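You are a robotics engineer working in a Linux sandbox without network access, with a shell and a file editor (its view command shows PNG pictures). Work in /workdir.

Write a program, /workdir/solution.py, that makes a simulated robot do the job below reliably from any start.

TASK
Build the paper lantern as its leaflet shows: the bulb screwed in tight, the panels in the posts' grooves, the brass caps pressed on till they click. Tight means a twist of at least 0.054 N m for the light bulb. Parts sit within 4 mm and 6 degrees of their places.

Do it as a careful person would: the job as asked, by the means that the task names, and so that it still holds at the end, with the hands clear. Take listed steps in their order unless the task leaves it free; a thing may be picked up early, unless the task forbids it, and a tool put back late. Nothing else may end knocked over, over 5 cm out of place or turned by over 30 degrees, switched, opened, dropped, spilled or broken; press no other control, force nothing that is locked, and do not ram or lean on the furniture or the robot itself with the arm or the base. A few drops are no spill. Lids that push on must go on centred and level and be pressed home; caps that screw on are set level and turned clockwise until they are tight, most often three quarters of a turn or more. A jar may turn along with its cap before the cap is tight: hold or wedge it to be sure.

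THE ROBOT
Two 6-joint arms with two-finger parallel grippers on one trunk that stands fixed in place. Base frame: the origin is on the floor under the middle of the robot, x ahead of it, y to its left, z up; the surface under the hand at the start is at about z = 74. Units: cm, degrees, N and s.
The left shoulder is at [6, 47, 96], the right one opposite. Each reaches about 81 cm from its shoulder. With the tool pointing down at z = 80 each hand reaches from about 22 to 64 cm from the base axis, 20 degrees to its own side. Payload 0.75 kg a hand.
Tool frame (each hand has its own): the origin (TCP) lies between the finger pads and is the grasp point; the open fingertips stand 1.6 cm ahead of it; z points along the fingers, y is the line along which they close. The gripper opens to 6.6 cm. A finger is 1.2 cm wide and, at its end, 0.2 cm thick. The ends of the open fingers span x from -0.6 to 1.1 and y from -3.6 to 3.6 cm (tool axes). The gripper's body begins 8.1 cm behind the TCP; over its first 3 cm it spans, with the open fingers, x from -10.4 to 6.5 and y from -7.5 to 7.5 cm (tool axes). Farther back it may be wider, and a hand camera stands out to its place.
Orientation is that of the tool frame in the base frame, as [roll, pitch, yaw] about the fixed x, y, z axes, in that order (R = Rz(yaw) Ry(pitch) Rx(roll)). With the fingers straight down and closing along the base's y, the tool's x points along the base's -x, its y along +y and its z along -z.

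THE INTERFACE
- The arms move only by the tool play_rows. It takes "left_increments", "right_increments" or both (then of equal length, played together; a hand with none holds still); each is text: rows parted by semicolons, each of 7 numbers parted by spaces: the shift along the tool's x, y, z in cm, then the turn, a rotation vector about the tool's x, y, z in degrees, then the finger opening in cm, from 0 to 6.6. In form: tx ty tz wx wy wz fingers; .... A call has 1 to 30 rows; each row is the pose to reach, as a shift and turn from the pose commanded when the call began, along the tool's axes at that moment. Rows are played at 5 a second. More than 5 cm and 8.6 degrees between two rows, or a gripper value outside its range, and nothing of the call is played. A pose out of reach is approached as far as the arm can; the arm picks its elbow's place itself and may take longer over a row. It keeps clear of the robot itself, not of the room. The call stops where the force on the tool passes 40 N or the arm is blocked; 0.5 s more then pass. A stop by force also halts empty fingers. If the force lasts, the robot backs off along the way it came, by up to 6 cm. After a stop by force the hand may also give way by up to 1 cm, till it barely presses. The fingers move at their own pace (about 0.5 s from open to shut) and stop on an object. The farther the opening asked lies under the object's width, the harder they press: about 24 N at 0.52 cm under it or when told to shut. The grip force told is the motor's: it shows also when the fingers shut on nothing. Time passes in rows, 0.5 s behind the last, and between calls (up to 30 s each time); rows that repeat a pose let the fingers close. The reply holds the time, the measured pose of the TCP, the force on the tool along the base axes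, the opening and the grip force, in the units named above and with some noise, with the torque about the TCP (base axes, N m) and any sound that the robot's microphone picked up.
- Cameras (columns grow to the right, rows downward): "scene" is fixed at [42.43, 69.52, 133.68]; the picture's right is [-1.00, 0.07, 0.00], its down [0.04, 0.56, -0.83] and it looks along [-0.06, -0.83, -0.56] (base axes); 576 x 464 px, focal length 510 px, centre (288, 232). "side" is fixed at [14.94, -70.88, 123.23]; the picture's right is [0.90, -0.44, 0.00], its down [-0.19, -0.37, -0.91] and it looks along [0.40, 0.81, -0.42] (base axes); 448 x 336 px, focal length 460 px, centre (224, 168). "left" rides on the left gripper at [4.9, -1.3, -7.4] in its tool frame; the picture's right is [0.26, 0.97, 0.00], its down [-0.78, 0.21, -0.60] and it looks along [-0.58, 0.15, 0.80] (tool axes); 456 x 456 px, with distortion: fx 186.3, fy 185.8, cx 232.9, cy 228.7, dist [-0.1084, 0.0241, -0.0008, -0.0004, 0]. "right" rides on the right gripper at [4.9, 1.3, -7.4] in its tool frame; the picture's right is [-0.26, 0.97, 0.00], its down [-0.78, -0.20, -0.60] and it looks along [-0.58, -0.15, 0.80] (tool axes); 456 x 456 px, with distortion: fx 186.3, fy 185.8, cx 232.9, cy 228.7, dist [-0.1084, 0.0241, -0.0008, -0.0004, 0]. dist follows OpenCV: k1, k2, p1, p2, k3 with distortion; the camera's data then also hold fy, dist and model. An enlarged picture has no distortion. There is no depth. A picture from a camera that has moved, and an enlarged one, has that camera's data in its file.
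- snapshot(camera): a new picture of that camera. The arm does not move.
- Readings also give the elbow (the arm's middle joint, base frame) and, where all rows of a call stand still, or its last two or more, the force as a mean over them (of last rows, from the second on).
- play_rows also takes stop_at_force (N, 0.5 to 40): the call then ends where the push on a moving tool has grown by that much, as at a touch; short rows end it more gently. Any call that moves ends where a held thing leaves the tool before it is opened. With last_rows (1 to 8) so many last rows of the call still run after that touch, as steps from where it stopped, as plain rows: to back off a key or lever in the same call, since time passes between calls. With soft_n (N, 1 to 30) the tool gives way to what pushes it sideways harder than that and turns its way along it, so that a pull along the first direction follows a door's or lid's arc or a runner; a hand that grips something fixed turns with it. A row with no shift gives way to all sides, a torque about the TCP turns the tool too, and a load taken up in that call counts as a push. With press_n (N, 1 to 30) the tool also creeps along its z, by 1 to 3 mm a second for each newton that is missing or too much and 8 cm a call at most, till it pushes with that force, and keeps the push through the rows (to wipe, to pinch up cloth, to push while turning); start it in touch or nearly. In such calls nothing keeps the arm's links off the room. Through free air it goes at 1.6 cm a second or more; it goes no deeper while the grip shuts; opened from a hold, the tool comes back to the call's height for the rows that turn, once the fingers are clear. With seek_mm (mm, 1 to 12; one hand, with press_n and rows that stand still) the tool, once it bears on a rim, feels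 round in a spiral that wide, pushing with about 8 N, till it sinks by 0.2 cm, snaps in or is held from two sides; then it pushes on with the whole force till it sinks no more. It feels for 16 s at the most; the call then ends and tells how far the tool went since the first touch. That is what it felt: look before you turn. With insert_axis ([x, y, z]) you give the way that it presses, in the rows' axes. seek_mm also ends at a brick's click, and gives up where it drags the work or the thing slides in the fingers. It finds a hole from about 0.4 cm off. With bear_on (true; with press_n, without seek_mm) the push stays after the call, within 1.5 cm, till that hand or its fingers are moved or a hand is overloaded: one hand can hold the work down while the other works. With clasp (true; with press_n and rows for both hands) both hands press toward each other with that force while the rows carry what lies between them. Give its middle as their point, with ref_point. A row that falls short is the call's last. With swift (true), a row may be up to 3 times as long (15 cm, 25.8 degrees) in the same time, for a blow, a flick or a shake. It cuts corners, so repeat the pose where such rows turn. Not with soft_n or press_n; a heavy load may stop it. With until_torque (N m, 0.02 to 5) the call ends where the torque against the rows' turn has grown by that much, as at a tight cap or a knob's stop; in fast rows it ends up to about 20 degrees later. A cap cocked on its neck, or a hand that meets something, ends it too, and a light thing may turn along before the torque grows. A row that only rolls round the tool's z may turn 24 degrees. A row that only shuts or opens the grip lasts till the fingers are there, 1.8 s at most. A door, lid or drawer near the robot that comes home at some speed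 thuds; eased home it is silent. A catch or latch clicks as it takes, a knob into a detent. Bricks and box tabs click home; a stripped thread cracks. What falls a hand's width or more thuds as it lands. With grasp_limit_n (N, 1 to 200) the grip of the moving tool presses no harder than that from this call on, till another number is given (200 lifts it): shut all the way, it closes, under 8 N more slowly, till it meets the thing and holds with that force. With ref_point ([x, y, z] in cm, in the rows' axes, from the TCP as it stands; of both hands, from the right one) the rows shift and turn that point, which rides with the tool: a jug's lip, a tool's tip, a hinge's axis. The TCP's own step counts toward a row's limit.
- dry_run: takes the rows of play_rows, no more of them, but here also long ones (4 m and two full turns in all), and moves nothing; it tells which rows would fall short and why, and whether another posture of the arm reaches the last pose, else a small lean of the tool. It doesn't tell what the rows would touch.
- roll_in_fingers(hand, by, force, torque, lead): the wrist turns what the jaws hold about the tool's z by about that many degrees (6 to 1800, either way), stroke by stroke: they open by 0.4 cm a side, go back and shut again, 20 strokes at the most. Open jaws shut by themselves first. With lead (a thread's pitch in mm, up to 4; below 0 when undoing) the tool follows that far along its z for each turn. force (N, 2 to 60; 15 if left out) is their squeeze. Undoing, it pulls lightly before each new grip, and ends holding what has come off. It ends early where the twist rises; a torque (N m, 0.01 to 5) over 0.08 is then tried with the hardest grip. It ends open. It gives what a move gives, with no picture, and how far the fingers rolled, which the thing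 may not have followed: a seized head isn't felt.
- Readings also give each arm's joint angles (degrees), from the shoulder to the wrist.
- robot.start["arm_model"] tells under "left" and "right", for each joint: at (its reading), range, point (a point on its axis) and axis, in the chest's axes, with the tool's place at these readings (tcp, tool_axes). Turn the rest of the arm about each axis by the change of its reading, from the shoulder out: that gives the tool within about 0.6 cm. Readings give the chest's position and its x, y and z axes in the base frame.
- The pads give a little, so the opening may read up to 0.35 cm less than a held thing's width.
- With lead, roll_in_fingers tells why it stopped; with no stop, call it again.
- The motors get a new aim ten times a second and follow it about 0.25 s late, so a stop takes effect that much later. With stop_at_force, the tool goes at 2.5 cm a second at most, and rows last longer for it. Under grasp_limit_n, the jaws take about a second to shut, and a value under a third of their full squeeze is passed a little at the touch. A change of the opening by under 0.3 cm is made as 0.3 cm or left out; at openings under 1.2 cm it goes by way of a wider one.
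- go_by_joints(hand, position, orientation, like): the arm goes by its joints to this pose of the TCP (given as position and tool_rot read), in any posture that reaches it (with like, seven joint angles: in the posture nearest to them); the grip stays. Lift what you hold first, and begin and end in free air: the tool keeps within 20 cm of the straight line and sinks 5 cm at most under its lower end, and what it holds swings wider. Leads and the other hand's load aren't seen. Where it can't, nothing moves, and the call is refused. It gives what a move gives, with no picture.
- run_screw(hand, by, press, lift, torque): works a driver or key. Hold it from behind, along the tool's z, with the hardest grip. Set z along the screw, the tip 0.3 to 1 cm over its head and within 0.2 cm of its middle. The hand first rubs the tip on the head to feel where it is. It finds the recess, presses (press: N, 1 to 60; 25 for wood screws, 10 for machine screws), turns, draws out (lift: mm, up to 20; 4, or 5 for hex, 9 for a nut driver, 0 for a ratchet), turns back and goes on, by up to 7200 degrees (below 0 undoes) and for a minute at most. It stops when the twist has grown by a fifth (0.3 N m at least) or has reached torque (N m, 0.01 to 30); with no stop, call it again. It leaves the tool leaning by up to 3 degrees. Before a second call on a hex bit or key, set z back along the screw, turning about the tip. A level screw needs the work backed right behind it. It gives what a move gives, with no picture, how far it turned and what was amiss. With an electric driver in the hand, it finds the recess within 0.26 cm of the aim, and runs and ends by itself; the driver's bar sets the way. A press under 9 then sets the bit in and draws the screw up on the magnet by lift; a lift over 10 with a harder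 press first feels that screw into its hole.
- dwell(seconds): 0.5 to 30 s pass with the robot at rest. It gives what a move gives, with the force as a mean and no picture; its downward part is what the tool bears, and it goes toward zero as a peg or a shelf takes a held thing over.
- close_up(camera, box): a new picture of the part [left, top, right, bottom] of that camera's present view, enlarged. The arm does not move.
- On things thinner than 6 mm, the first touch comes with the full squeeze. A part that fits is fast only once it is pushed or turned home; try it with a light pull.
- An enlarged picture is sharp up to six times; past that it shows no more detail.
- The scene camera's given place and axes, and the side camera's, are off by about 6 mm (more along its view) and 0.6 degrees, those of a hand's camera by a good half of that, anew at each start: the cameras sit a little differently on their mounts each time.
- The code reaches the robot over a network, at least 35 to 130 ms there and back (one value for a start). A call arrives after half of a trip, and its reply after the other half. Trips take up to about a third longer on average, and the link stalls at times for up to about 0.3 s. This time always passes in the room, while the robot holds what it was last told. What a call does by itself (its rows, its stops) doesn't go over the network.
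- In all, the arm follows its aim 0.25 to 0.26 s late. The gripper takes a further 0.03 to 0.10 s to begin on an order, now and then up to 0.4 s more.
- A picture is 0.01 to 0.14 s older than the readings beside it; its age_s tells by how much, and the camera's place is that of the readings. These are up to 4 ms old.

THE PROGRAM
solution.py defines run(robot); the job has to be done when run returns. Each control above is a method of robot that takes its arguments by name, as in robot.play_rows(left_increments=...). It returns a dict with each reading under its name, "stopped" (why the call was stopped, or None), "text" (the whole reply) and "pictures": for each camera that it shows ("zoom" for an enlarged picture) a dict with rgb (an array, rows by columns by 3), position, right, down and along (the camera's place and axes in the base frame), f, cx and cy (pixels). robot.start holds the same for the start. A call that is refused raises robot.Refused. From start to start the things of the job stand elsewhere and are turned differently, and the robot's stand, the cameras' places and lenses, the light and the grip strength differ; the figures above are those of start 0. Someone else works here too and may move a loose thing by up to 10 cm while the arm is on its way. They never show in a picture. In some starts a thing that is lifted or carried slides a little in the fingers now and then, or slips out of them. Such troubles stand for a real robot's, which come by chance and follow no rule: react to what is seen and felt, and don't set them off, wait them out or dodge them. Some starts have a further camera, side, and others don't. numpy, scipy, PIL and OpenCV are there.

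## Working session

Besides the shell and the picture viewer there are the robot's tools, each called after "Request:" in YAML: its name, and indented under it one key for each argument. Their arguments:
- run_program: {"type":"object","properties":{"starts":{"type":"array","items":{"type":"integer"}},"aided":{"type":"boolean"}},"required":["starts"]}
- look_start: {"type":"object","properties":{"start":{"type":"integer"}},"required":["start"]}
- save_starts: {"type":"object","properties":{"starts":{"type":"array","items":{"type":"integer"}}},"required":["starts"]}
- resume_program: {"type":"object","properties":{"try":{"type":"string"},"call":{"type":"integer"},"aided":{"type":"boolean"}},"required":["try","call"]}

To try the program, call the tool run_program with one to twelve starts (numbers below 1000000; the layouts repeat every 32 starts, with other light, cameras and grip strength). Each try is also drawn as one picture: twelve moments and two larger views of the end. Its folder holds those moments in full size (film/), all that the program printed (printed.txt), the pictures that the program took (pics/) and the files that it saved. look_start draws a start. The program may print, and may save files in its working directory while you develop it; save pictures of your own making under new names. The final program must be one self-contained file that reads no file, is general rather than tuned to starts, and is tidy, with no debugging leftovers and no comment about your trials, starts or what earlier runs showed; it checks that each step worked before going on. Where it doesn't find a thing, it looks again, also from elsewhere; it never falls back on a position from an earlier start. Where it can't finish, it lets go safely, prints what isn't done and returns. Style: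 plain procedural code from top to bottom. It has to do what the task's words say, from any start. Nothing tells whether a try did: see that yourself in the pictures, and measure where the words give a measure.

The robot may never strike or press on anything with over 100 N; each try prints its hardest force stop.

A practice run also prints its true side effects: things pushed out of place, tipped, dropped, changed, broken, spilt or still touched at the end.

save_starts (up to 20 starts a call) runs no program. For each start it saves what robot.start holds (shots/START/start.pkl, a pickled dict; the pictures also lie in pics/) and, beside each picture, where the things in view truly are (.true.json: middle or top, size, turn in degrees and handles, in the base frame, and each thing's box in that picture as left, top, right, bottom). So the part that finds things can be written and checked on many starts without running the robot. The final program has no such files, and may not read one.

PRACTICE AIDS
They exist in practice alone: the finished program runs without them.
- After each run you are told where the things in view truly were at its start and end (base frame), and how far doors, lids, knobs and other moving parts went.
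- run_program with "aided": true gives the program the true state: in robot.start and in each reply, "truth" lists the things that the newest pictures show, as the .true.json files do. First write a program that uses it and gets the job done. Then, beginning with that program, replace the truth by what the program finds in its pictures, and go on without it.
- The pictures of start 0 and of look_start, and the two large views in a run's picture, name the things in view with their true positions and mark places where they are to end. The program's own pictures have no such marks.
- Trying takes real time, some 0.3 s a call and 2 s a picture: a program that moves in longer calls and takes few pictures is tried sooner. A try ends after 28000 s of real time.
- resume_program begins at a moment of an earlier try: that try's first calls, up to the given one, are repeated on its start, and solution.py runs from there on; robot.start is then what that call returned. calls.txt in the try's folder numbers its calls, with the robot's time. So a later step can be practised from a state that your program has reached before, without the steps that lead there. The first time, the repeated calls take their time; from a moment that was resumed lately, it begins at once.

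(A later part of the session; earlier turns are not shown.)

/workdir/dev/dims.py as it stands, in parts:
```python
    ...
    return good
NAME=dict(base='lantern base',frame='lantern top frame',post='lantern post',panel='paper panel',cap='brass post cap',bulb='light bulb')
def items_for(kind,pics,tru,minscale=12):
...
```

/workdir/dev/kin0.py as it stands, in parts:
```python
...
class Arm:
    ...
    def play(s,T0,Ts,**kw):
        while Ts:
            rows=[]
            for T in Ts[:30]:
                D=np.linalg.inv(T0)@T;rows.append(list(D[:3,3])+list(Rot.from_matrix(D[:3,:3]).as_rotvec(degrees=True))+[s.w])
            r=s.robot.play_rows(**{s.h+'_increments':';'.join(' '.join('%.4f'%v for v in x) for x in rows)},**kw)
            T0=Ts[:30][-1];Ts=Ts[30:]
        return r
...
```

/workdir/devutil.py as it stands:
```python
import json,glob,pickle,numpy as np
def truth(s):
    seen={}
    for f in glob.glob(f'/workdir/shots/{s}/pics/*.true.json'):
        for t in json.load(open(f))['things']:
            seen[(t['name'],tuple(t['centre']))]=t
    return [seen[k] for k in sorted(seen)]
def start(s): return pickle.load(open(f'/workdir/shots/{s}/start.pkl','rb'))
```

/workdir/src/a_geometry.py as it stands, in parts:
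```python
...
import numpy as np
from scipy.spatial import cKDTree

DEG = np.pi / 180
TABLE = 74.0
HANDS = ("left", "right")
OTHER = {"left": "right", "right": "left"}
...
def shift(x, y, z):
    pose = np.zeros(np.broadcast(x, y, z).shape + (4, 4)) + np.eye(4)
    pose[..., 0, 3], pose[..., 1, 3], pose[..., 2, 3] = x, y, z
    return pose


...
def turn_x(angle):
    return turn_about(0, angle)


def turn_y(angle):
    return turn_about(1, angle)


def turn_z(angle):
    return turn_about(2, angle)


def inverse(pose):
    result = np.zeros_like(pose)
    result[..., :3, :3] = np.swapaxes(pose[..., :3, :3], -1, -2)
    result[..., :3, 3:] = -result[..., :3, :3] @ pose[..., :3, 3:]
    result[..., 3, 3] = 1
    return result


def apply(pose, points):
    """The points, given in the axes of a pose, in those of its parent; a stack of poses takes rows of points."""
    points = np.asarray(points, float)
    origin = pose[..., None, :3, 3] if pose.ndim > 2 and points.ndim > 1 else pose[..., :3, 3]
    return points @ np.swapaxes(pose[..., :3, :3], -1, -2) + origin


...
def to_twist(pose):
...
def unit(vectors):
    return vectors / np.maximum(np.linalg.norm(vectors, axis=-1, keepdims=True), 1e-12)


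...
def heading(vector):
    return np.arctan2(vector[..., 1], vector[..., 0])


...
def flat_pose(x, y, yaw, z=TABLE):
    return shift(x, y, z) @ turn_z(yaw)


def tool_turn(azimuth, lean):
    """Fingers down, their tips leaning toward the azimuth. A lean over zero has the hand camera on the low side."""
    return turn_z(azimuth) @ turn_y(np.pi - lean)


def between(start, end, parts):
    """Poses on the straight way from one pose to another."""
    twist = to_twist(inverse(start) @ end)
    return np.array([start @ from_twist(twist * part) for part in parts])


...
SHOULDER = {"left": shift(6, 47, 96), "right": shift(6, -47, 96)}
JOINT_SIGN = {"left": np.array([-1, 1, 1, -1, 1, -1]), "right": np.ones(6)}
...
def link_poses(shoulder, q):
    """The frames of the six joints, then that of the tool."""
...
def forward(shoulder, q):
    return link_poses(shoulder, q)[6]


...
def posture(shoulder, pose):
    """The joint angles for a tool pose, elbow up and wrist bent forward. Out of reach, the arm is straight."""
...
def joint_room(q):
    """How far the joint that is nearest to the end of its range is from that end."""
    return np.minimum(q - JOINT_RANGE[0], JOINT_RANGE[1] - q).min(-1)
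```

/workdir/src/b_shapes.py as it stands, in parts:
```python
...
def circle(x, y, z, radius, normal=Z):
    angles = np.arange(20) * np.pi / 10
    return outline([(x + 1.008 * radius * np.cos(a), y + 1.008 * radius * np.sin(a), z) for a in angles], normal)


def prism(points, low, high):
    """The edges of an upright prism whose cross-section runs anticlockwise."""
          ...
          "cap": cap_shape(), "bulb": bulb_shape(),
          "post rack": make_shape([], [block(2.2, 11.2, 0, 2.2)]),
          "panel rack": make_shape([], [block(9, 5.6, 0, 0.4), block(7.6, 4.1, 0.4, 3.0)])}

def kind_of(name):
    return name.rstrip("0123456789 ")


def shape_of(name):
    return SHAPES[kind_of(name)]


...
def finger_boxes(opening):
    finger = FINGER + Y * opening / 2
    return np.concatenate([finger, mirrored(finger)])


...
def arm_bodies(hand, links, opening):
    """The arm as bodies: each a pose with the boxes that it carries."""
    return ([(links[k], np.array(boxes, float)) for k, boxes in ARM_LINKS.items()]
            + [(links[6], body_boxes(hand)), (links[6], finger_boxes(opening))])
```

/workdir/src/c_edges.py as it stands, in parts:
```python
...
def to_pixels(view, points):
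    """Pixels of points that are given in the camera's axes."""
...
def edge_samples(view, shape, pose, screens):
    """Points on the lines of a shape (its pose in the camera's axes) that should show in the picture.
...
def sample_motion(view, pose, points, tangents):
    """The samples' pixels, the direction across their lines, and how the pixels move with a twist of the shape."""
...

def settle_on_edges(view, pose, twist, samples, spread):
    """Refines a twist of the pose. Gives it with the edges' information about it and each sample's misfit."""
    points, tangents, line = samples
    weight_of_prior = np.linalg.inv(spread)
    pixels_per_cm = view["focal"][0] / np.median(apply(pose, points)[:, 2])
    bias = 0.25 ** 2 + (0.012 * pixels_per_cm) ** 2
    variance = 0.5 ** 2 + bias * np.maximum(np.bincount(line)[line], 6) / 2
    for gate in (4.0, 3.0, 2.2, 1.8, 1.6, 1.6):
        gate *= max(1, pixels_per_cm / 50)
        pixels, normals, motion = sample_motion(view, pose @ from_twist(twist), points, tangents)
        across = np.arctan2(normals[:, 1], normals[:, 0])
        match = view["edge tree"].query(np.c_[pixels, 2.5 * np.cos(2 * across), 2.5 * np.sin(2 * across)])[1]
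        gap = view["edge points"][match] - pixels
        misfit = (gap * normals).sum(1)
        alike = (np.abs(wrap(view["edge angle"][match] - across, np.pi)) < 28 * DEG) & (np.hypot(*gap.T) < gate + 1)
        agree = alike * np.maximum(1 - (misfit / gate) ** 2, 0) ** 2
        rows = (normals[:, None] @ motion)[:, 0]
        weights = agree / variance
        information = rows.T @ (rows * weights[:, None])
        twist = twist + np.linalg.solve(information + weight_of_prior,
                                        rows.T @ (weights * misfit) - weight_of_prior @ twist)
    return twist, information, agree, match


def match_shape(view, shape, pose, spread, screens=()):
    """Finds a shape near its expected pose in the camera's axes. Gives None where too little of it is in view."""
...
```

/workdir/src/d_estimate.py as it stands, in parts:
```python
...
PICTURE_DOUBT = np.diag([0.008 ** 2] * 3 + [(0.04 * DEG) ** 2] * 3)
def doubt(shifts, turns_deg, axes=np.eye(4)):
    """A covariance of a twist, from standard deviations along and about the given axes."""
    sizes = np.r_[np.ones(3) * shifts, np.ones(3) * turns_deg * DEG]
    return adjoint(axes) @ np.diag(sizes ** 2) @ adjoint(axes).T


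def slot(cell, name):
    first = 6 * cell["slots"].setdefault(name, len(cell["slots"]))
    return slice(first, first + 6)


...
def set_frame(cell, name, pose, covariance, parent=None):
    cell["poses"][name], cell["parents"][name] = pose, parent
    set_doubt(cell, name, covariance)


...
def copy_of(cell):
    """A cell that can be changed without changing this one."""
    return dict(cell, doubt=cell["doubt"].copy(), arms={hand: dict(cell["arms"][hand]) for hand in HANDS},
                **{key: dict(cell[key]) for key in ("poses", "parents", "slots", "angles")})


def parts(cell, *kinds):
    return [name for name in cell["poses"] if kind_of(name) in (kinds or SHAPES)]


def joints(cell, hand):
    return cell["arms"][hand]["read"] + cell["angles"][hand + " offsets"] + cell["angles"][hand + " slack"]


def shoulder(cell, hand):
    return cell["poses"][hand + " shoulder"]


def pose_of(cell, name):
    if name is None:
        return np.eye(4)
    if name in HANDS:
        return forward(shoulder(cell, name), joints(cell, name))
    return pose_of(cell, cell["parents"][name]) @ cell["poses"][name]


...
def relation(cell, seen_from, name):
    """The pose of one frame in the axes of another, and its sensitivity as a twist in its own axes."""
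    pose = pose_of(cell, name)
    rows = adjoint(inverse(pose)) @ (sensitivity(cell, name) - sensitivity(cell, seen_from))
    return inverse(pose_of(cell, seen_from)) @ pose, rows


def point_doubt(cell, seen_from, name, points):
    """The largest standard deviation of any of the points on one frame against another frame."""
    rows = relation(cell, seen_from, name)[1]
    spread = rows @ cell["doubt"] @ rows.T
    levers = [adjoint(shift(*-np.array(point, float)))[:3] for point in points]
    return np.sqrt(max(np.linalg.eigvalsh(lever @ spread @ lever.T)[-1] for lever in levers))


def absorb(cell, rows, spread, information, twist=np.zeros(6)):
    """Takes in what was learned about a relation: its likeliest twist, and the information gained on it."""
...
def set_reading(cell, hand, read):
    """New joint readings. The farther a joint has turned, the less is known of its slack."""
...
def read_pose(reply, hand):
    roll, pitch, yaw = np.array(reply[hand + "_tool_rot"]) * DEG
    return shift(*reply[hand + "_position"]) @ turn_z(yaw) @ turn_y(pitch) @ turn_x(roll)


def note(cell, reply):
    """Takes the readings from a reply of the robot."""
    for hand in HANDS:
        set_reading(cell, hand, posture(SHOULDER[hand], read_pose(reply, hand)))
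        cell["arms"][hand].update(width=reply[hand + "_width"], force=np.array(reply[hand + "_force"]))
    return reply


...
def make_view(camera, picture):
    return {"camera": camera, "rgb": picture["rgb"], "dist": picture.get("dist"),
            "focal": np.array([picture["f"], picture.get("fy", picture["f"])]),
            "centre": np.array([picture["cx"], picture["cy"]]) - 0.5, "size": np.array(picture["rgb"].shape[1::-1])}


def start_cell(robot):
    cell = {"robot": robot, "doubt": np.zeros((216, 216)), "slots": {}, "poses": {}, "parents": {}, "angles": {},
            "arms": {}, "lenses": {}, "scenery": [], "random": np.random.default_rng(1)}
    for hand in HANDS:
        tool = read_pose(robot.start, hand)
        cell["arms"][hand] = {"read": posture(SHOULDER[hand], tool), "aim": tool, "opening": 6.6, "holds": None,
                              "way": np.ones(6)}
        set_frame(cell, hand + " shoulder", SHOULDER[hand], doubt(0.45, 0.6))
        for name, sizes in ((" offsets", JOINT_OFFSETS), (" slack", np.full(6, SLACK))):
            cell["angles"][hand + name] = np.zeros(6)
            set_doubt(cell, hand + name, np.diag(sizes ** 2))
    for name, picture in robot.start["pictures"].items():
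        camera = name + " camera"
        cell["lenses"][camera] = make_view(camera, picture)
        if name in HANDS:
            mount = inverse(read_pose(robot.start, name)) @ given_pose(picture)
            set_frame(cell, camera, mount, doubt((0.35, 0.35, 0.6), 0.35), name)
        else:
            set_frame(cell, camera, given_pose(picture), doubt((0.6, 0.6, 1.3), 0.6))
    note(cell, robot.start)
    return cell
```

View /tmp/m.png

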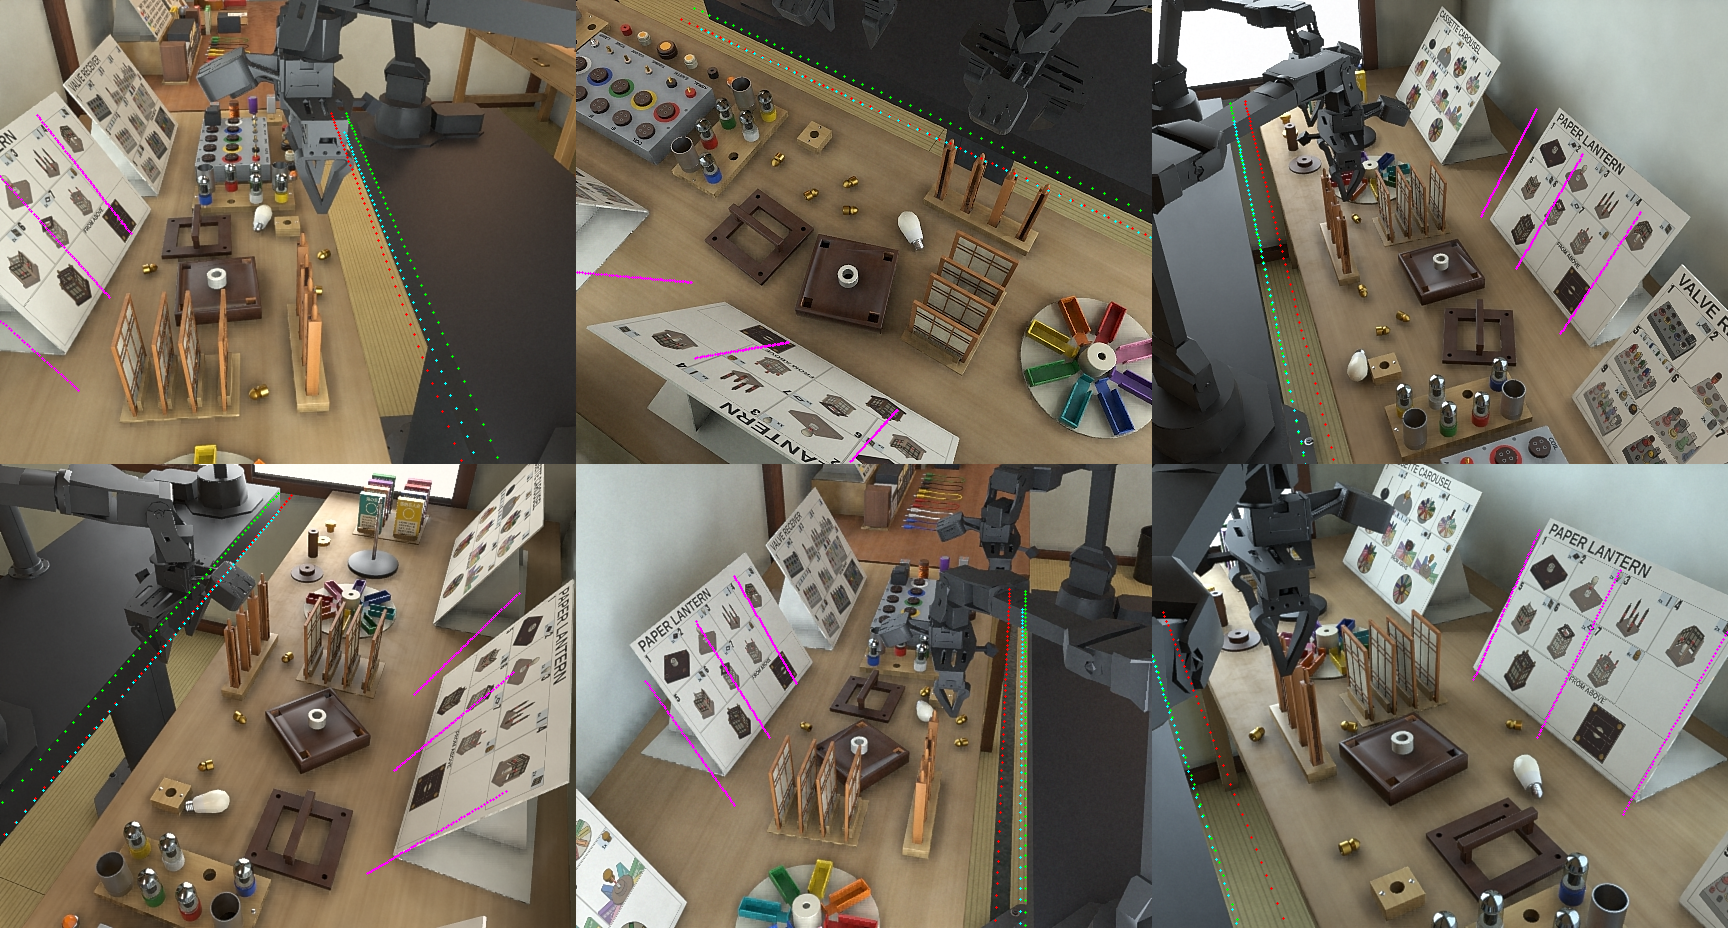

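```bash
cd /workdir; cat > src/e_motion.py <<'EOF'


# ---------------------------------------------------------------- keeping clear of things

FAR = 6.0
GROUND = [(np.eye(4), np.array([((20, -120, 60), (120, 120, TABLE)), ((-30, -70, 70), (18.5, 70, 84))], float))]


def box_list(bodies):
    """The poses of the middles of all the bodies' boxes, and their half sizes."""
    return (np.concatenate([pose[..., None, :, :] @ shift(*boxes.mean(1).T) for pose, boxes in bodies], -3),
            np.concatenate([(boxes[:, 1] - boxes[:, 0]) / 2 for _, boxes in bodies]))


def gaps(moving, fixed, far=FAR):
    """For each of the moving bodies' stacked poses, their distance from the fixed boxes (by separating axes)."""
    (a, half_a), (b, half_b) = box_list(moving), fixed
    local = ((a[:, :, None, None, :3, 3] - b[:, None, :3, 3]) @ b[:, :3, :3])[..., 0, :]
    rough = np.linalg.norm(np.maximum(np.abs(local) - half_b, 0), axis=-1) - np.linalg.norm(half_a, axis=1)[:, None]
    n, k, m = np.nonzero(rough < far)
    own = np.swapaxes(a[n, k, :3, :3], 1, 2) @ b[m, :3, :3]
    square = np.broadcast_to(np.eye(3), own.shape)
    axes = unit(np.concatenate([square, own, np.cross(square[:, :, None], own[:, None] + 1e-7).reshape(-1, 9, 3)], 1))
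    apart = (np.abs(axes @ local[n, k, m, :, None]) - np.abs(axes) @ half_b[m, :, None]
             - np.abs(axes @ np.swapaxes(own, 1, 2)) @ half_a[k, :, None])
    result = np.full(len(a), far)
    np.minimum.at(result, n, apart.max(1)[:, 0])
    return result


def grown(bodies, margin):
    return [(pose, boxes + np.array([[-margin], [margin]])) for pose, boxes in bodies]


def holder_of(cell, name):
    while name is not None and name not in HANDS:
        name = cell["parents"][name]
    return name


def arm_at(cell, hand, q, opening=None):
    """The bodies of an arm at these joint angles, with the part that it holds."""
    arm, links = cell["arms"][hand], link_poses(shoulder(cell, hand), q)
    bodies = arm_bodies(hand, links, arm["width"] if opening is None else opening)
    return bodies + [(links[6] @ cell["poses"][name], shape_of(name)["boxes"]) for name in [arm["holds"]] if name]


def loose_bodies(cell, without=()):
    return [(pose_of(cell, name), shape_of(name)["boxes"]) for name in parts(cell)
            if name not in without and not holder_of(cell, name)]


def room(cell, without=(), more=()):
    """The boxes of everything but the arms."""
    return box_list(GROUND + cell["scenery"] + loose_bodies(cell, without) + list(more))


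def other_arm(cell, hand):
    return grown(arm_at(cell, OTHER[hand], joints(cell, OTHER[hand])), 2.0)


# ---------------------------------------------------------------- finding a way

JOINT_REACH = np.array([45, 45, 35, 20, 22, 12])


def finely(way, step=1.0):
    """More postures along a way through the joints' space, so that no part of the arm goes far between two."""
    way = np.asarray(way)
    along = np.r_[0, np.cumsum(np.linalg.norm(np.diff(way, axis=0) * JOINT_REACH, axis=1) + 1e-6)]
    places = np.union1d(along, np.arange(0, along[-1], step))
    return np.stack([np.interp(places, along, joint) for joint in way.T], 1)


def straight_way(cell, hand, start, end):
    count = int(np.linalg.norm(start[:3, 3] - end[:3, 3]) / 0.7) + 3
    return posture(shoulder(cell, hand), between(start, end, np.linspace(0, 1, count)))


def find_way(cell, hand, goal, margin, fixed):
    """Postures that lead to the goal with a margin, which may be less near tight ends. None if there are none."""
    base, rng = shoulder(cell, hand), cell["random"]
    ends = np.array([joints(cell, hand), goal])
    tools = forward(base, ends)
    tight = gaps(arm_at(cell, hand, ends), fixed)

    def clear(qs):
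        from_ends = np.linalg.norm((qs[:, None] - ends) * JOINT_REACH, axis=2)
        needed = np.minimum(margin, (tight - 0.15 + 0.1 * from_ends).min(1))
        return gaps(arm_at(cell, hand, qs), fixed, margin + 0.1) >= needed

    if clear(finely(ends, 1.5)).all():
        return ends
    beside = [shift(0, 0, up) @ tools @ shift(0, 0, -back) for up in (0, 3, 7, 12, 18) for back in (0, 3, 8)][1:]
    around = (ends[0] + rng.uniform(size=(90, 1)) * (ends[1] - ends[0])
              + DEG * rng.normal((0, -18, 0, 0, 0, 0), (14, 14, 18, 20, 22, 22), (90, 6)))
    nodes = np.concatenate([posture(base, np.concatenate(beside)), around])
    nodes = np.concatenate([ends, nodes[(joint_room(nodes) > -8 * DEG) & clear(nodes)]])
    cost = np.linalg.norm((nodes[:, None] - nodes) * JOINT_REACH, axis=2) + 4
    checked = set()
    for _ in range(500):
        before = dijkstra(cost, indices=0, return_predecessors=True)[1]
        if before[1] < 0:
            break
        route = [1]
        while route[0]:
            route.insert(0, before[route[0]])
        for a, b in zip(route, route[1:]):
            if (a, b) not in checked and not clear(finely(nodes[[a, b]], 1.5)).all():
                cost[a, b] = cost[b, a] = np.inf
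                break
            checked.add((a, b))
        else:
            return nodes[route]
    return None


# ---------------------------------------------------------------- moving
# A joint trails its command by its friction, in the direction that it last turned, and by a trim
# that is learned on the spot.

FRICTION = DEG * np.array([0.05, 0.8, 0.35, 0.2, 0.25, 0.2])
USUAL_TRIM = DEG * np.array([0, 0.1, -0.65, 0, 0, 0])
PARKED = {"left": DEG * np.array([-25, -28, 118, 0, 75, 0]), "right": DEG * np.array([25, -28, 118, 0, 75, 0])}


def play(cell, hand, aims, opening=None, **options):
    """Sends rows that command these joint angles. Gives the robot's last reply."""
    arm = cell["arms"][hand]
    if opening is not None:
        arm["opening"] = opening
    for first in range(0, len(aims), 30):
        chunk = aims[first:first + 30]
        steps = inverse(forward(SHOULDER[hand], arm["aim"])) @ forward(SHOULDER[hand], chunk)
        rows = [np.r_[to_twist(step) / (1, 1, 1, DEG, DEG, DEG), arm["opening"]] for step in steps]
        text = "; ".join(" ".join(f"{value:.4f}" for value in row) for row in rows)
        reply = note(cell, cell["robot"].play_rows(**{hand + "_increments": text}, **options))
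        arm["aim"] = chunk[-1]
        if reply["stopped"]:
            restate_aim(cell, hand)
            break
    return reply


def restate_aim(cell, hand):
    """After the robot has moved or stopped by itself, commands the pose at which the hand is."""
    arm = cell["arms"][hand]
    arm["trim"], arm["way"] = USUAL_TRIM, np.zeros(6)
    arm["aim"] = arm["read"] + arm["trim"]
    tool = forward(SHOULDER[hand], arm["aim"])
    angles = np.insert(arm["aim"] * JOINT_SIGN[hand] / DEG, 2, 0)
    try:
        note(cell, cell["robot"].go_by_joints(hand=hand, position=tool[:3, 3].tolist(), like=angles.tolist(),
                                              orientation=Rotation.from_matrix(tool[:3, :3]).as_euler("xyz", True).tolist()))
    except cell["robot"].Refused:
        pass


def follow(cell, hand, way, pace=3.0, hold=0, **options):
    """Moves along a way of true postures, by about pace cm a row. Gives the robot's last reply."""
    arm = cell["arms"][hand]
    way = finely(way, 0.5)
    aims = [arm["aim"]]
    for before, q in zip(way, way[1:]):
        arm["way"] = np.clip(arm["way"] + (q - before) / (0.05 * DEG), -1, 1)
        arm["trim"] = USUAL_TRIM + (arm["trim"] - USUAL_TRIM) * np.exp(-np.abs(q - before) / (25 * DEG))
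        aims.append(q - joints(cell, hand) + arm["read"] + arm["way"] * FRICTION + arm["trim"])
    tools = forward(SHOULDER[hand], np.array(aims))
    steps = np.abs(np.diff(aims, axis=0)).max(1) / (2.0 * DEG)
    for k, step in enumerate(inverse(tools[:-1]) @ tools[1:]):
        twist = to_twist(step)
        steps[k] = max(steps[k], np.linalg.norm(twist[:3]), np.linalg.norm(twist[3:]) / (1.8 * DEG)) + 1e-9
    along = np.r_[0, np.cumsum(steps)]
    count = int(along[-1] / pace) + 1
    share = np.arange(1, count + 1) / count
    places = np.r_[share - 0.5 * np.sin(2 * np.pi * share) / (2 * np.pi), np.ones(hold)] * along[-1]
    return play(cell, hand, np.stack([np.interp(places, along, joint) for joint in np.array(aims).T], 1), **options)


def go_straight(cell, hand, pose, pace=1.5, **options):
    return follow(cell, hand, straight_way(cell, hand, pose_of(cell, hand), pose), pace, **options)


def settle(cell, hand, pose, tolerance=0.12, point=(0, 0, 0), tries=5):
    """Brings a point of the tool, in free air, to where it is with the tool at this pose."""
    arm, goal = cell["arms"][hand], posture(shoulder(cell, hand), pose)
    for attempt in range(tries):
        now, miss = pose_of(cell, hand), goal - joints(cell, hand)
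        if (np.linalg.norm(apply(now, point) - apply(pose, point)) < tolerance
                and np.linalg.norm(to_twist(inverse(now) @ pose)[3:]) < 1.2 * DEG):
            return
        if attempt:
            arm["trim"] = arm["trim"] + np.clip(0.8 * miss, -0.6 * DEG, 0.6 * DEG) * (arm["way"] * miss > 0)
        follow(cell, hand, [joints(cell, hand), goal], 1.5)


def set_fingers(cell, hand, opening, **options):
    return play(cell, hand, np.array([cell["arms"][hand]["aim"]] * 3), opening, **options)


def travel(cell, hand, goal, pace=3.0, **options):
    """Goes to a posture round all that is known. Tells whether the hand got there."""
    for margin in (2.5, 1.6, 1.0):
        way = find_way(cell, hand, goal, margin, room(cell, more=other_arm(cell, hand)))
        if way is not None:
            return not follow(cell, hand, way, pace * min(1, margin / 2), **options)["stopped"]
    return False


def make_room(cell, hand, postures):
    """Parks the other arm if this one, on its way through these postures, would come near it."""
    way = finely(np.concatenate([[joints(cell, hand)], postures]), 4.0)
    if gaps(arm_at(cell, hand, way), box_list(other_arm(cell, hand))).min() < 3:
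        travel(cell, OTHER[hand], PARKED[OTHER[hand]])
EOF
python - <<'EOF'
s=open('/workdir/src/a_geometry.py').read()
s=s.replace("from scipy.spatial import cKDTree\n","from scipy.sparse.csgraph import dijkstra\nfrom scipy.spatial import cKDTree\nfrom scipy.spatial.transform import Rotation\n")
open('/workdir/src/a_geometry.py','w').write(s)
s=open('/workdir/src/d_estimate.py').read()
s=s.replace('''        cell["arms"][hand] = {"read": posture(SHOULDER[hand], tool), "aim": tool, "opening": 6.6, "holds": None,
                              "way": np.ones(6)}''','''        cell["arms"][hand] = {"read": read, "aim": read, "opening": 6.6, "holds": None}''').replace("        tool = read_pose(robot.start, hand)\n","        read = posture(SHOULDER[hand], read_pose(robot.start, hand))\n")
open('/workdir/src/d_estimate.py','w').write(s)
EOF
cat > src/f_looking.py <<'EOF'


# ---------------------------------------------------------------- measuring parts in pictures

LEAST_QUALITY = 0.42


def screens(cell, camera, name):
    """The bodies that may hide a part from a camera."""
    bodies = [(pose_of(cell, other), shape_of(other)["boxes"]) for other in parts(cell) if other != name]
    for hand in HANDS:
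        links = link_poses(shoulder(cell, hand), joints(cell, hand))
        if camera == hand + " camera":
            bodies.append((links[6], finger_boxes(cell["arms"][hand]["width"])[[0, 1, 2, 4, 5, 6]]))
        else:
            bodies += arm_bodies(hand, links, cell["arms"][hand]["width"])
    return bodies + GROUND


def sighting(cell, camera, name):
    """A part's pose before a camera, its sensitivity and covariance, and the screens in the part's axes."""
    pose, rows = relation(cell, camera, name)
    back = inverse(pose_of(cell, name))
    return (pose, rows, rows @ cell["doubt"] @ rows.T + PICTURE_DOUBT,
            [(back @ body, boxes) for body, boxes in screens(cell, camera, name)])


def measure(cell, view, name):
    """Improves all estimates by a part's edges in a picture. Gives the match's quality, None if it is hidden."""
    pose, rows, spread, hiding = sighting(cell, view["camera"], name)
    fit = match_shape(view, shape_of(name), pose, spread, hiding)
    if fit is None:
        return None
    if fit["quality"] < LEAST_QUALITY or fit["surprise"] > 35:
        return 0.0
    absorb(cell, rows, spread, fit["information"], fit["twist"])
    return fit["quality"]


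def zoom_box(cell, camera, points):
    """The box of a camera's picture that shows the points, or as many of them as it can."""
    lens = cell["lenses"][camera]
    pixels = np.clip(to_pixels(lens, apply(inverse(pose_of(cell, camera)), points)), 0, lens["size"])
    low, high = pixels.min(0), pixels.max(0)
    half = lens["size"] / 2 * np.clip(((high - low) / lens["size"]).max(), 1 / 6, 1)
    middle = np.clip((low + high) / 2, half, lens["size"] - half)
    return np.round(np.r_[middle - half, middle + half]).astype(int)


def round_about(points, radius):
    return (np.reshape(points, (-1, 1, 3)) + radius * np.r_[np.eye(3), -np.eye(3)]).reshape(-1, 3)


def corners_of(cell, name):
    boxes = shape_of(name)["boxes"]
    return apply(pose_of(cell, name), list(itertools.product(*zip(boxes.min((0, 1)), boxes.max((0, 1))))))


def take_view(cell, camera, points):
    """An enlarged picture of the place where these points are."""
    reply = cell["robot"].close_up(camera=camera.split()[0], box=zoom_box(cell, camera, points).tolist())
    note(cell, reply)
    return make_view(camera, reply["pictures"]["zoom"])


def look(cell, camera, names, points):
    """Measures the parts in one picture of the points. Gives each part's quality."""
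    view = take_view(cell, camera, points)
    return {name: measure(cell, view, name) for name in names}


# ---------------------------------------------------------------- choosing where to look from

def imagine_look(cell, camera, names, points):
    """Lessens the doubts as a picture would. Gives the number of edge samples of each part."""
    lens, box = cell["lenses"][camera], zoom_box(cell, camera, points)
    scale = lens["size"][0] / (box[2] - box[0])
    view = dict(lens, focal=lens["focal"] * scale, centre=(lens["centre"] - box[:2]) * scale)
    counts = []
    for name in names:
        pose, rows, spread, hiding = sighting(cell, camera, name)
        samples = edge_samples(view, shape_of(name), pose, hiding)
        counts.append(len(samples[0]))
        if counts[-1] >= 30:
            _, normals, motion = sample_motion(view, pose, *samples[:2])
            slopes = (normals[:, None] @ motion)[:, 0]
            absorb(cell, rows, spread, 0.4 * slopes.T @ (slopes / sample_variance(view, pose, samples)[:, None]))
    return counts


def viewpoints(cell, hand, point, distances, margin, keep_off=(), count=40):
    """Postures, well clear of everything, in which the hand's camera has a point in sight."""
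    rng, n = cell["random"], 2500
    mount, base = cell["poses"][hand + " camera"], shoulder(cell, hand)
    azimuth = heading(point - base[:3, 3]) + rng.normal(0, 50 * DEG, n)
    tools = (tool_turn(azimuth, rng.uniform(-25, 60, n) * DEG) @ turn_x(rng.normal(0, 20 * DEG, n))
             @ turn_z(rng.normal(0, 25 * DEG, n)))
    sight = unit(np.c_[rng.uniform(-0.5, 0.5, n), rng.uniform(-0.55, 0.25, n), np.ones(n)])
    target = apply(mount, sight * rng.uniform(*distances, (n, 1)))
    tools[:, :3, 3] = point - (tools[:, :3, :3] @ target[:, :, None])[..., 0]
    qs = posture(base, tools)
    qs = qs[joint_room(qs) > 3 * DEG][:10 * count]
    if len(qs) == 0:
        return qs
    fixed = room(cell, more=other_arm(cell, hand) + list(keep_off))
    return qs[gaps(arm_at(cell, hand, qs), fixed, margin + 0.1) > margin][:count]


def imagine_at(cell, hand, q):
    trial = copy_of(cell)
    set_reading(trial, hand, q - joints(cell, hand) + cell["arms"][hand]["read"])
    return trial


def joint_travel(cell, hand, q):
    return np.linalg.norm((q - joints(cell, hand)) * JOINT_REACH, axis=-1)


def calibrate(cell, hand, rounds=8):
    """Looks at the known parts from very different postures, till the hand's true pose follows from its joints."""
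    camera = hand + " camera"
    for done in range(rounds):
        target = apply(pose_of(cell, "base"), (0, 0, 3))
        qs = viewpoints(cell, hand, target, (20, 42), 5.5 if done < 3 else 4, count=120)
        gains = []
        for q in qs:
            trial = imagine_at(cell, hand, q)
            spread = sighting(trial, camera, "base")[2]
            shown = imagine_look(trial, camera, ["base"], corners_of(cell, "base"))[0]
            gains.append(np.linalg.slogdet(spread)[1] - np.linalg.slogdet(sighting(trial, camera, "base")[2])[1]
                         - 20 * (shown < 400) - joint_travel(cell, hand, q) / (6 if done < 2 else 60))
        if len(qs) and travel(cell, hand, qs[np.argmax(gains)], hold=1):
            border = 1 + 2 * point_doubt(cell, camera, "base", [(0, 0, 0)])
            look(cell, camera, ["base"], round_about(corners_of(cell, "base"), border))
EOF
python - <<'EOF'
s=open('/workdir/src/c_edges.py').read()
s=s.replace('''def settle_on_edges(view, pose, twist, samples, spread):''','''def pixels_per_cm(view, pose, points):
    return view["focal"][0] / np.median(apply(pose, points)[:, 2])


def sample_variance(view, pose, samples):
    """The samples of one line share most of their error, so many of them tell little more than a few."""
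    points, _, line = samples
    bias = 0.25 ** 2 + (0.012 * pixels_per_cm(view, pose, points)) ** 2
    return 0.5 ** 2 + bias * np.maximum(np.bincount(line)[line], 6) / 2


def settle_on_edges(view, pose, twist, samples, spread):''')
s=s.replace('''    points, tangents, line = samples
    weight_of_prior = np.linalg.inv(spread)
    pixels_per_cm = view["focal"][0] / np.median(apply(pose, points)[:, 2])
    bias = 0.25 ** 2 + (0.012 * pixels_per_cm) ** 2
    variance = 0.5 ** 2 + bias * np.maximum(np.bincount(line)[line], 6) / 2
    for gate in (4.0, 3.0, 2.2, 1.8, 1.6, 1.6):
        gate *= max(1, pixels_per_cm / 50)
''','''    points, tangents, _ = samples
    weight_of_prior, variance = np.linalg.inv(spread), sample_variance(view, pose, samples)
    for gate in np.array([4.0, 3.0, 2.2, 1.8, 1.6, 1.6]) * max(1, pixels_per_cm(view, pose, points) / 50):
''')
open('/workdir/src/c_edges.py','w').write(s)
EOF
cat > dev/lib.py <<'EOF'
import sys,glob,pickle,time,json,os
sys.path.insert(0,'/workdir')
for _f in sorted(glob.glob('/workdir/src/*.py')): exec(compile(open(_f).read(),_f,'exec'))
exec(open('/workdir/dev/tools.py').read())
from devutil import truth,start
EOF
cat > dev/tools.py <<'EOF'
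import pickle,time,json,glob,os
from PIL import Image
np.set_printoptions(precision=2,suppress=True,linewidth=200)
KIND={'lantern base':'base','lantern top frame':'frame','lantern post':'post','paper panel':'panel','brass post cap':'cap','light bulb':'bulb'}
def truepose(t):
    n=t['name'];x,y,z=t['centre'];a=t['yaw']*DEG
    if 'bulb' in n: return shift(x,y,z)@turn_z(a+np.pi)@turn_y(t['tilt']*DEG)@shift(0,0,-t['size'][2]/2)
    if 'cap' in n: return shift(x,y,z)@turn_z(a)@turn_y(t['tilt']*DEG)@shift(0,0,-t['size'][2]/2)
    return flat_pose(x,y,a,z-t['size'][2]/2)
def true_parts(tru):
    out={};cnt={}
    for t in sorted(tru,key=lambda t:(t['name'],t['centre'])):
        k=KIND.get(t['name'])
        if k:
            cnt[k]=cnt.get(k,0)+1;out[k if k in('base','frame','bulb') else '%s %d'%(k,cnt[k])]=truepose(t)
    return out
def put_truth(cell,tru):
    P=true_parts(tru)
    for n,T in P.items():
        k=kind_of(n);set_frame(cell,n,T,{'panel':doubt((.05,.3,.03),(2,.2,.5)),'cap':doubt(.06,1),'bulb':doubt(.2,2),'post':doubt((.05,.05,.03),(.3,.3,1))}.get(k,doubt((.05,.05,.01),(.05,.05,.5))))
    p=P['post 1'][:3,3];set_frame(cell,'post rack',flat_pose(p[0],p[1]+7.8,0),doubt(.05,.1));set_frame(cell,'panel rack',flat_pose(p[0]+18,p[1]+12.3,0),doubt(.05,.1))
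    if 'set_scenery' in globals(): set_scenery(cell)
def loadpic(f):
    p=json.load(open(f[:-4]+'.json'));p['rgb']=np.array(Image.open(f).convert('RGB'));return p
def draw(view,items,scale=1):
    im=cv2.resize(view['rgb'],None,fx=scale,fy=scale,interpolation=cv2.INTER_CUBIC)
    for pose,fit in items:
        px=(to_pixels(view,apply(pose,fit['samples'][0]))+0.5)*scale-0.5
        for p,a in zip(px,fit['agree']): cv2.circle(im,tuple(np.round(p*8).astype(int)),6,(0,255,0) if a>0.4 else (255,0,0),-1,cv2.LINE_AA,3)
    return im
def drawboxes(im,view,cam,bodies,col=(0,255,255),scale=1):
    for pose,boxes in bodies:
        for lo,hi in boxes:
            for l in prism(np.array([hi[:2],(lo[0],hi[1]),lo[:2],(hi[0],lo[1])]),lo[2],hi[2]):
                P=apply(inverse(cam)@pose,np.linspace(l[0],l[1],6))
                if (P[:,2]>1).all(): cv2.polylines(im,[np.round(((to_pixels(view,P)+.5)*scale-.5)*8).astype(np.int32)],False,col,1,cv2.LINE_AA,3)
    return im
def grid(ims,cols,out='/tmp/m.png',size=None):
    if size: ims=[cv2.resize(i,None,fx=size/max(i.shape[:2]),fy=size/max(i.shape[:2]),interpolation=cv2.INTER_AREA) for i in ims]
    h=max(i.shape[0] for i in ims);w=max(i.shape[1] for i in ims);W=np.zeros((h*((len(ims)+cols-1)//cols),w*cols,3),np.uint8)
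    for k,i in enumerate(ims): W[k//cols*h:k//cols*h+i.shape[0],k%cols*w:k%cols*w+i.shape[1]]=i
    Image.fromarray(W).save(out)
class Fake:
    Refused=ValueError
    def __init__(s,st): s.start=st
EOF
cat > /tmp/a.py <<'EOF'
exec(open('/workdir/dev/lib.py').read())
for s in (0,1,3):
    tru,recs=pickle.load(open(f'/workdir/runs/007_start{s}/cal.pkl','rb'))
    cell=start_cell(Fake(start(s)));put_truth(cell,truth(s))
    for hand in HANDS:
        R=[r for r in recs if r[0]==hand];t0=time.time();line=[]
        for k,(cam,pic,rd,qc) in enumerate(R[:36:3]):
            set_reading(cell,hand,posture(SHOULDER[hand],read_pose(rd,hand)));set_reading(cell,OTHER[hand],PARKED[OTHER[hand]])
            v=make_view(hand+' camera',pic);before=relation(cell,hand,'base')[0];sd=point_doubt(cell,hand,'base',[(0,0,0)])
            q=measure(cell,v,'base');line.append('%.2f/%.2f/%.2f'%(q or -1,np.linalg.norm(relation(cell,hand,'base')[0][:3,3]-before[:3,3]),sd))
        print(s,hand,' '.join(line),'%.1fs'%(time.time()-t0),cell['angles'][hand+' offsets']/DEG,cell['poses'][hand+' camera'][:3,3],np.sqrt(np.diag(cell['doubt'])[slot(cell,hand+' camera')][:3]))
t0=time.time();print(viewpoints(cell,'left',pose_of(cell,'base')[:3,3],(20,40),4).shape,time.time()-t0)
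print(forward(SHOULDER['left'],PARKED['left']))
EOF
OMP_NUM_THREADS=1 python /tmp/a.py
```

```text
Traceback (most recent call last):
  File "/tmp/a.py", line 8, in <module>
    set_reading(cell,hand,posture(SHOULDER[hand],read_pose(rd,hand)));set_reading(cell,OTHER[hand],PARKED[OTHER[hand]])
                                                 ~~~~~~~~~^^^^^^^^^
  File "/workdir/src/d_estimate.py", line 122, in read_pose
    roll, pitch, yaw = np.array(reply[hand + "_tool_rot"]) * DEG
                                ~~~~~^^^^^^^^^^^^^^^^^^^^
KeyError: 'left_tool_rot'
```

```bash
cd /workdir; grep -n "append" runs/007_start0/solution.py | tail -3; sed -n 1,30p dev/t4.py | cut -c1-220 | head -14
```

```text
52:        s.log.append((s.q.copy(),s.qm,qread(h,r),r[h+'_force'],r['time_s'],r['stopped']));return r
60:            E=np.eye(4);E[:3,3]=D[:3,3]*k/n;E[:3,:3]=Rot.from_rotvec(rv*k/n).as_matrix();Ts.append(T0@E);q=ik(h,Ts[-1],q)
84:    def rec(h,p): recs.append((h,p,{k:{a:b for a,b in A[k].r.items() if a not in('pictures','text','truth')} for k in SH},{k:A[k].q for k in SH}))
import sys;sys.path.insert(0,'/workdir')
exec(open('/workdir/dev/dims.py').read())
from scipy.spatial.transform import Rotation as Rot
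SH={k:make(k,DIM[k]) for k in DIM}
for s in (0,1,3):
    tru,recs=pickle.load(open(f'runs/007_start{s}/cal.pkl','rb'))
    objs=[(k,truepose(t)) for t in tru for k in('base','frame','post','panel') if NAME[k]==t['name']]
    out=[]
    for cam,p,rd,qc in recs:
        v=mkview(p);fixed=cam in('scene','side')
        if not fixed and p['rgb'].shape[0]==456 and 'dist' in p: continue
        C=np.diag([(0.7 if fixed else 1.0)**2]*3+[((0.6 if fixed else 2.5)*DEG)**2]*3);Tc=v['T'];ms=[]
        order=sorted(range(len(objs)),key=lambda i:['base','frame','panel','post'].index(objs[i][0]))
        for i in order:
```

```bash
cd /workdir; sed -i 's/read_pose(rd,hand)/read_pose(rd[hand],hand)/; s/if r\[0\]==hand\]/if r[0]==hand and "dist" not in r[1]]/' /tmp/a.py; OMP_NUM_THREADS=1 python /tmp/a.py
```

```text
0 left 0.72/0.54/3.13 0.69/0.26/0.65 0.82/0.31/0.51 0.62/0.19/0.32 0.82/0.19/0.26 0.73/0.16/0.19 0.69/0.30/0.26 0.82/0.13/0.23 0.82/0.06/0.19 0.82/0.17/0.22 0.71/0.08/0.26 0.74/0.15/0.20 1.3s [-0.34  0.12  0.05  1.5  -0.67  0.91] [ 4.7  -0.81 -7.12] [0.05 0.06 0.08]
0 right 0.76/0.74/3.13 0.87/0.39/0.66 0.70/0.40/0.62 0.67/0.10/0.33 0.76/0.13/0.28 0.81/0.15/0.28 0.70/0.15/0.23 0.72/0.02/0.22 0.67/0.14/0.16 0.65/0.10/0.18 0.65/0.12/0.19 0.91/0.10/0.24 1.4s [-0.27 -0.07 -0.18  0.97  0.73  0.39] [ 4.95  1.5  -7.5 ] [0.05 0.06 0.09]
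1 left 0.80/1.31/3.73 0.79/0.69/0.53 0.79/0.22/0.40 0.76/0.38/0.38 0.79/0.20/0.30 0.83/0.07/0.21 0.74/0.10/0.24 0.70/0.09/0.20 0.78/0.06/0.20 0.74/0.11/0.24 0.78/0.08/0.22 0.76/0.11/0.22 1.7s [ 0.25  0.21 -0.15 -0.53  1.08  0.13] [ 4.22 -0.98 -6.77] [0.04 0.07 0.08]
1 right 0.72/1.20/2.81 0.73/0.52/0.62 0.82/0.44/0.44 0.68/0.39/0.33 0.83/0.06/0.27 0.70/0.21/0.22 0.82/0.07/0.25 0.74/0.17/0.23 0.70/0.05/0.21 0.67/0.14/0.19 0.77/0.10/0.21 0.80/0.09/0.19 1.7s [ 0.17  0.35  0.15 -0.28  0.52  0.52] [ 4.8   0.81 -6.83] [0.05 0.06 0.09]
3 left 0.69/3.21/3.28 0.73/0.61/0.61 0.79/0.47/0.55 0.59/0.19/0.33 0.77/0.20/0.28 0.80/0.23/0.23 0.63/0.39/0.33 0.77/0.09/0.22 0.70/0.05/0.24 0.71/0.18/0.21 0.64/0.10/0.21 0.55/0.22/0.20 1.5s [ 1.53  0.48 -0.9  -6.04 -0.53  1.33] [ 4.94 -1.22 -7.68] [0.05 0.07 0.09]
3 right 0.63/1.93/3.74 0.84/1.14/0.76 0.72/0.19/0.47 0.68/0.17/0.31 0.79/0.08/0.21 0.78/0.06/0.22 0.70/0.19/0.29 0.82/0.21/0.21 0.60/0.09/0.21 0.80/0.05/0.21 0.76/0.04/0.15 0.72/0.11/0.23 1.5s [-0.8   0.51  0.14  2.84 -0.86  0.12] [ 5.48  1.42 -7.88] [0.05 0.08 0.09]
(38, 6) 0.07317447662353516
[[ -0.88   0.42   0.23  29.88]
 [  0.41   0.91  -0.11  35.87]
 [ -0.26   0.    -0.97 105.99]
 [  0.     0.     0.     1.  ]]
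```

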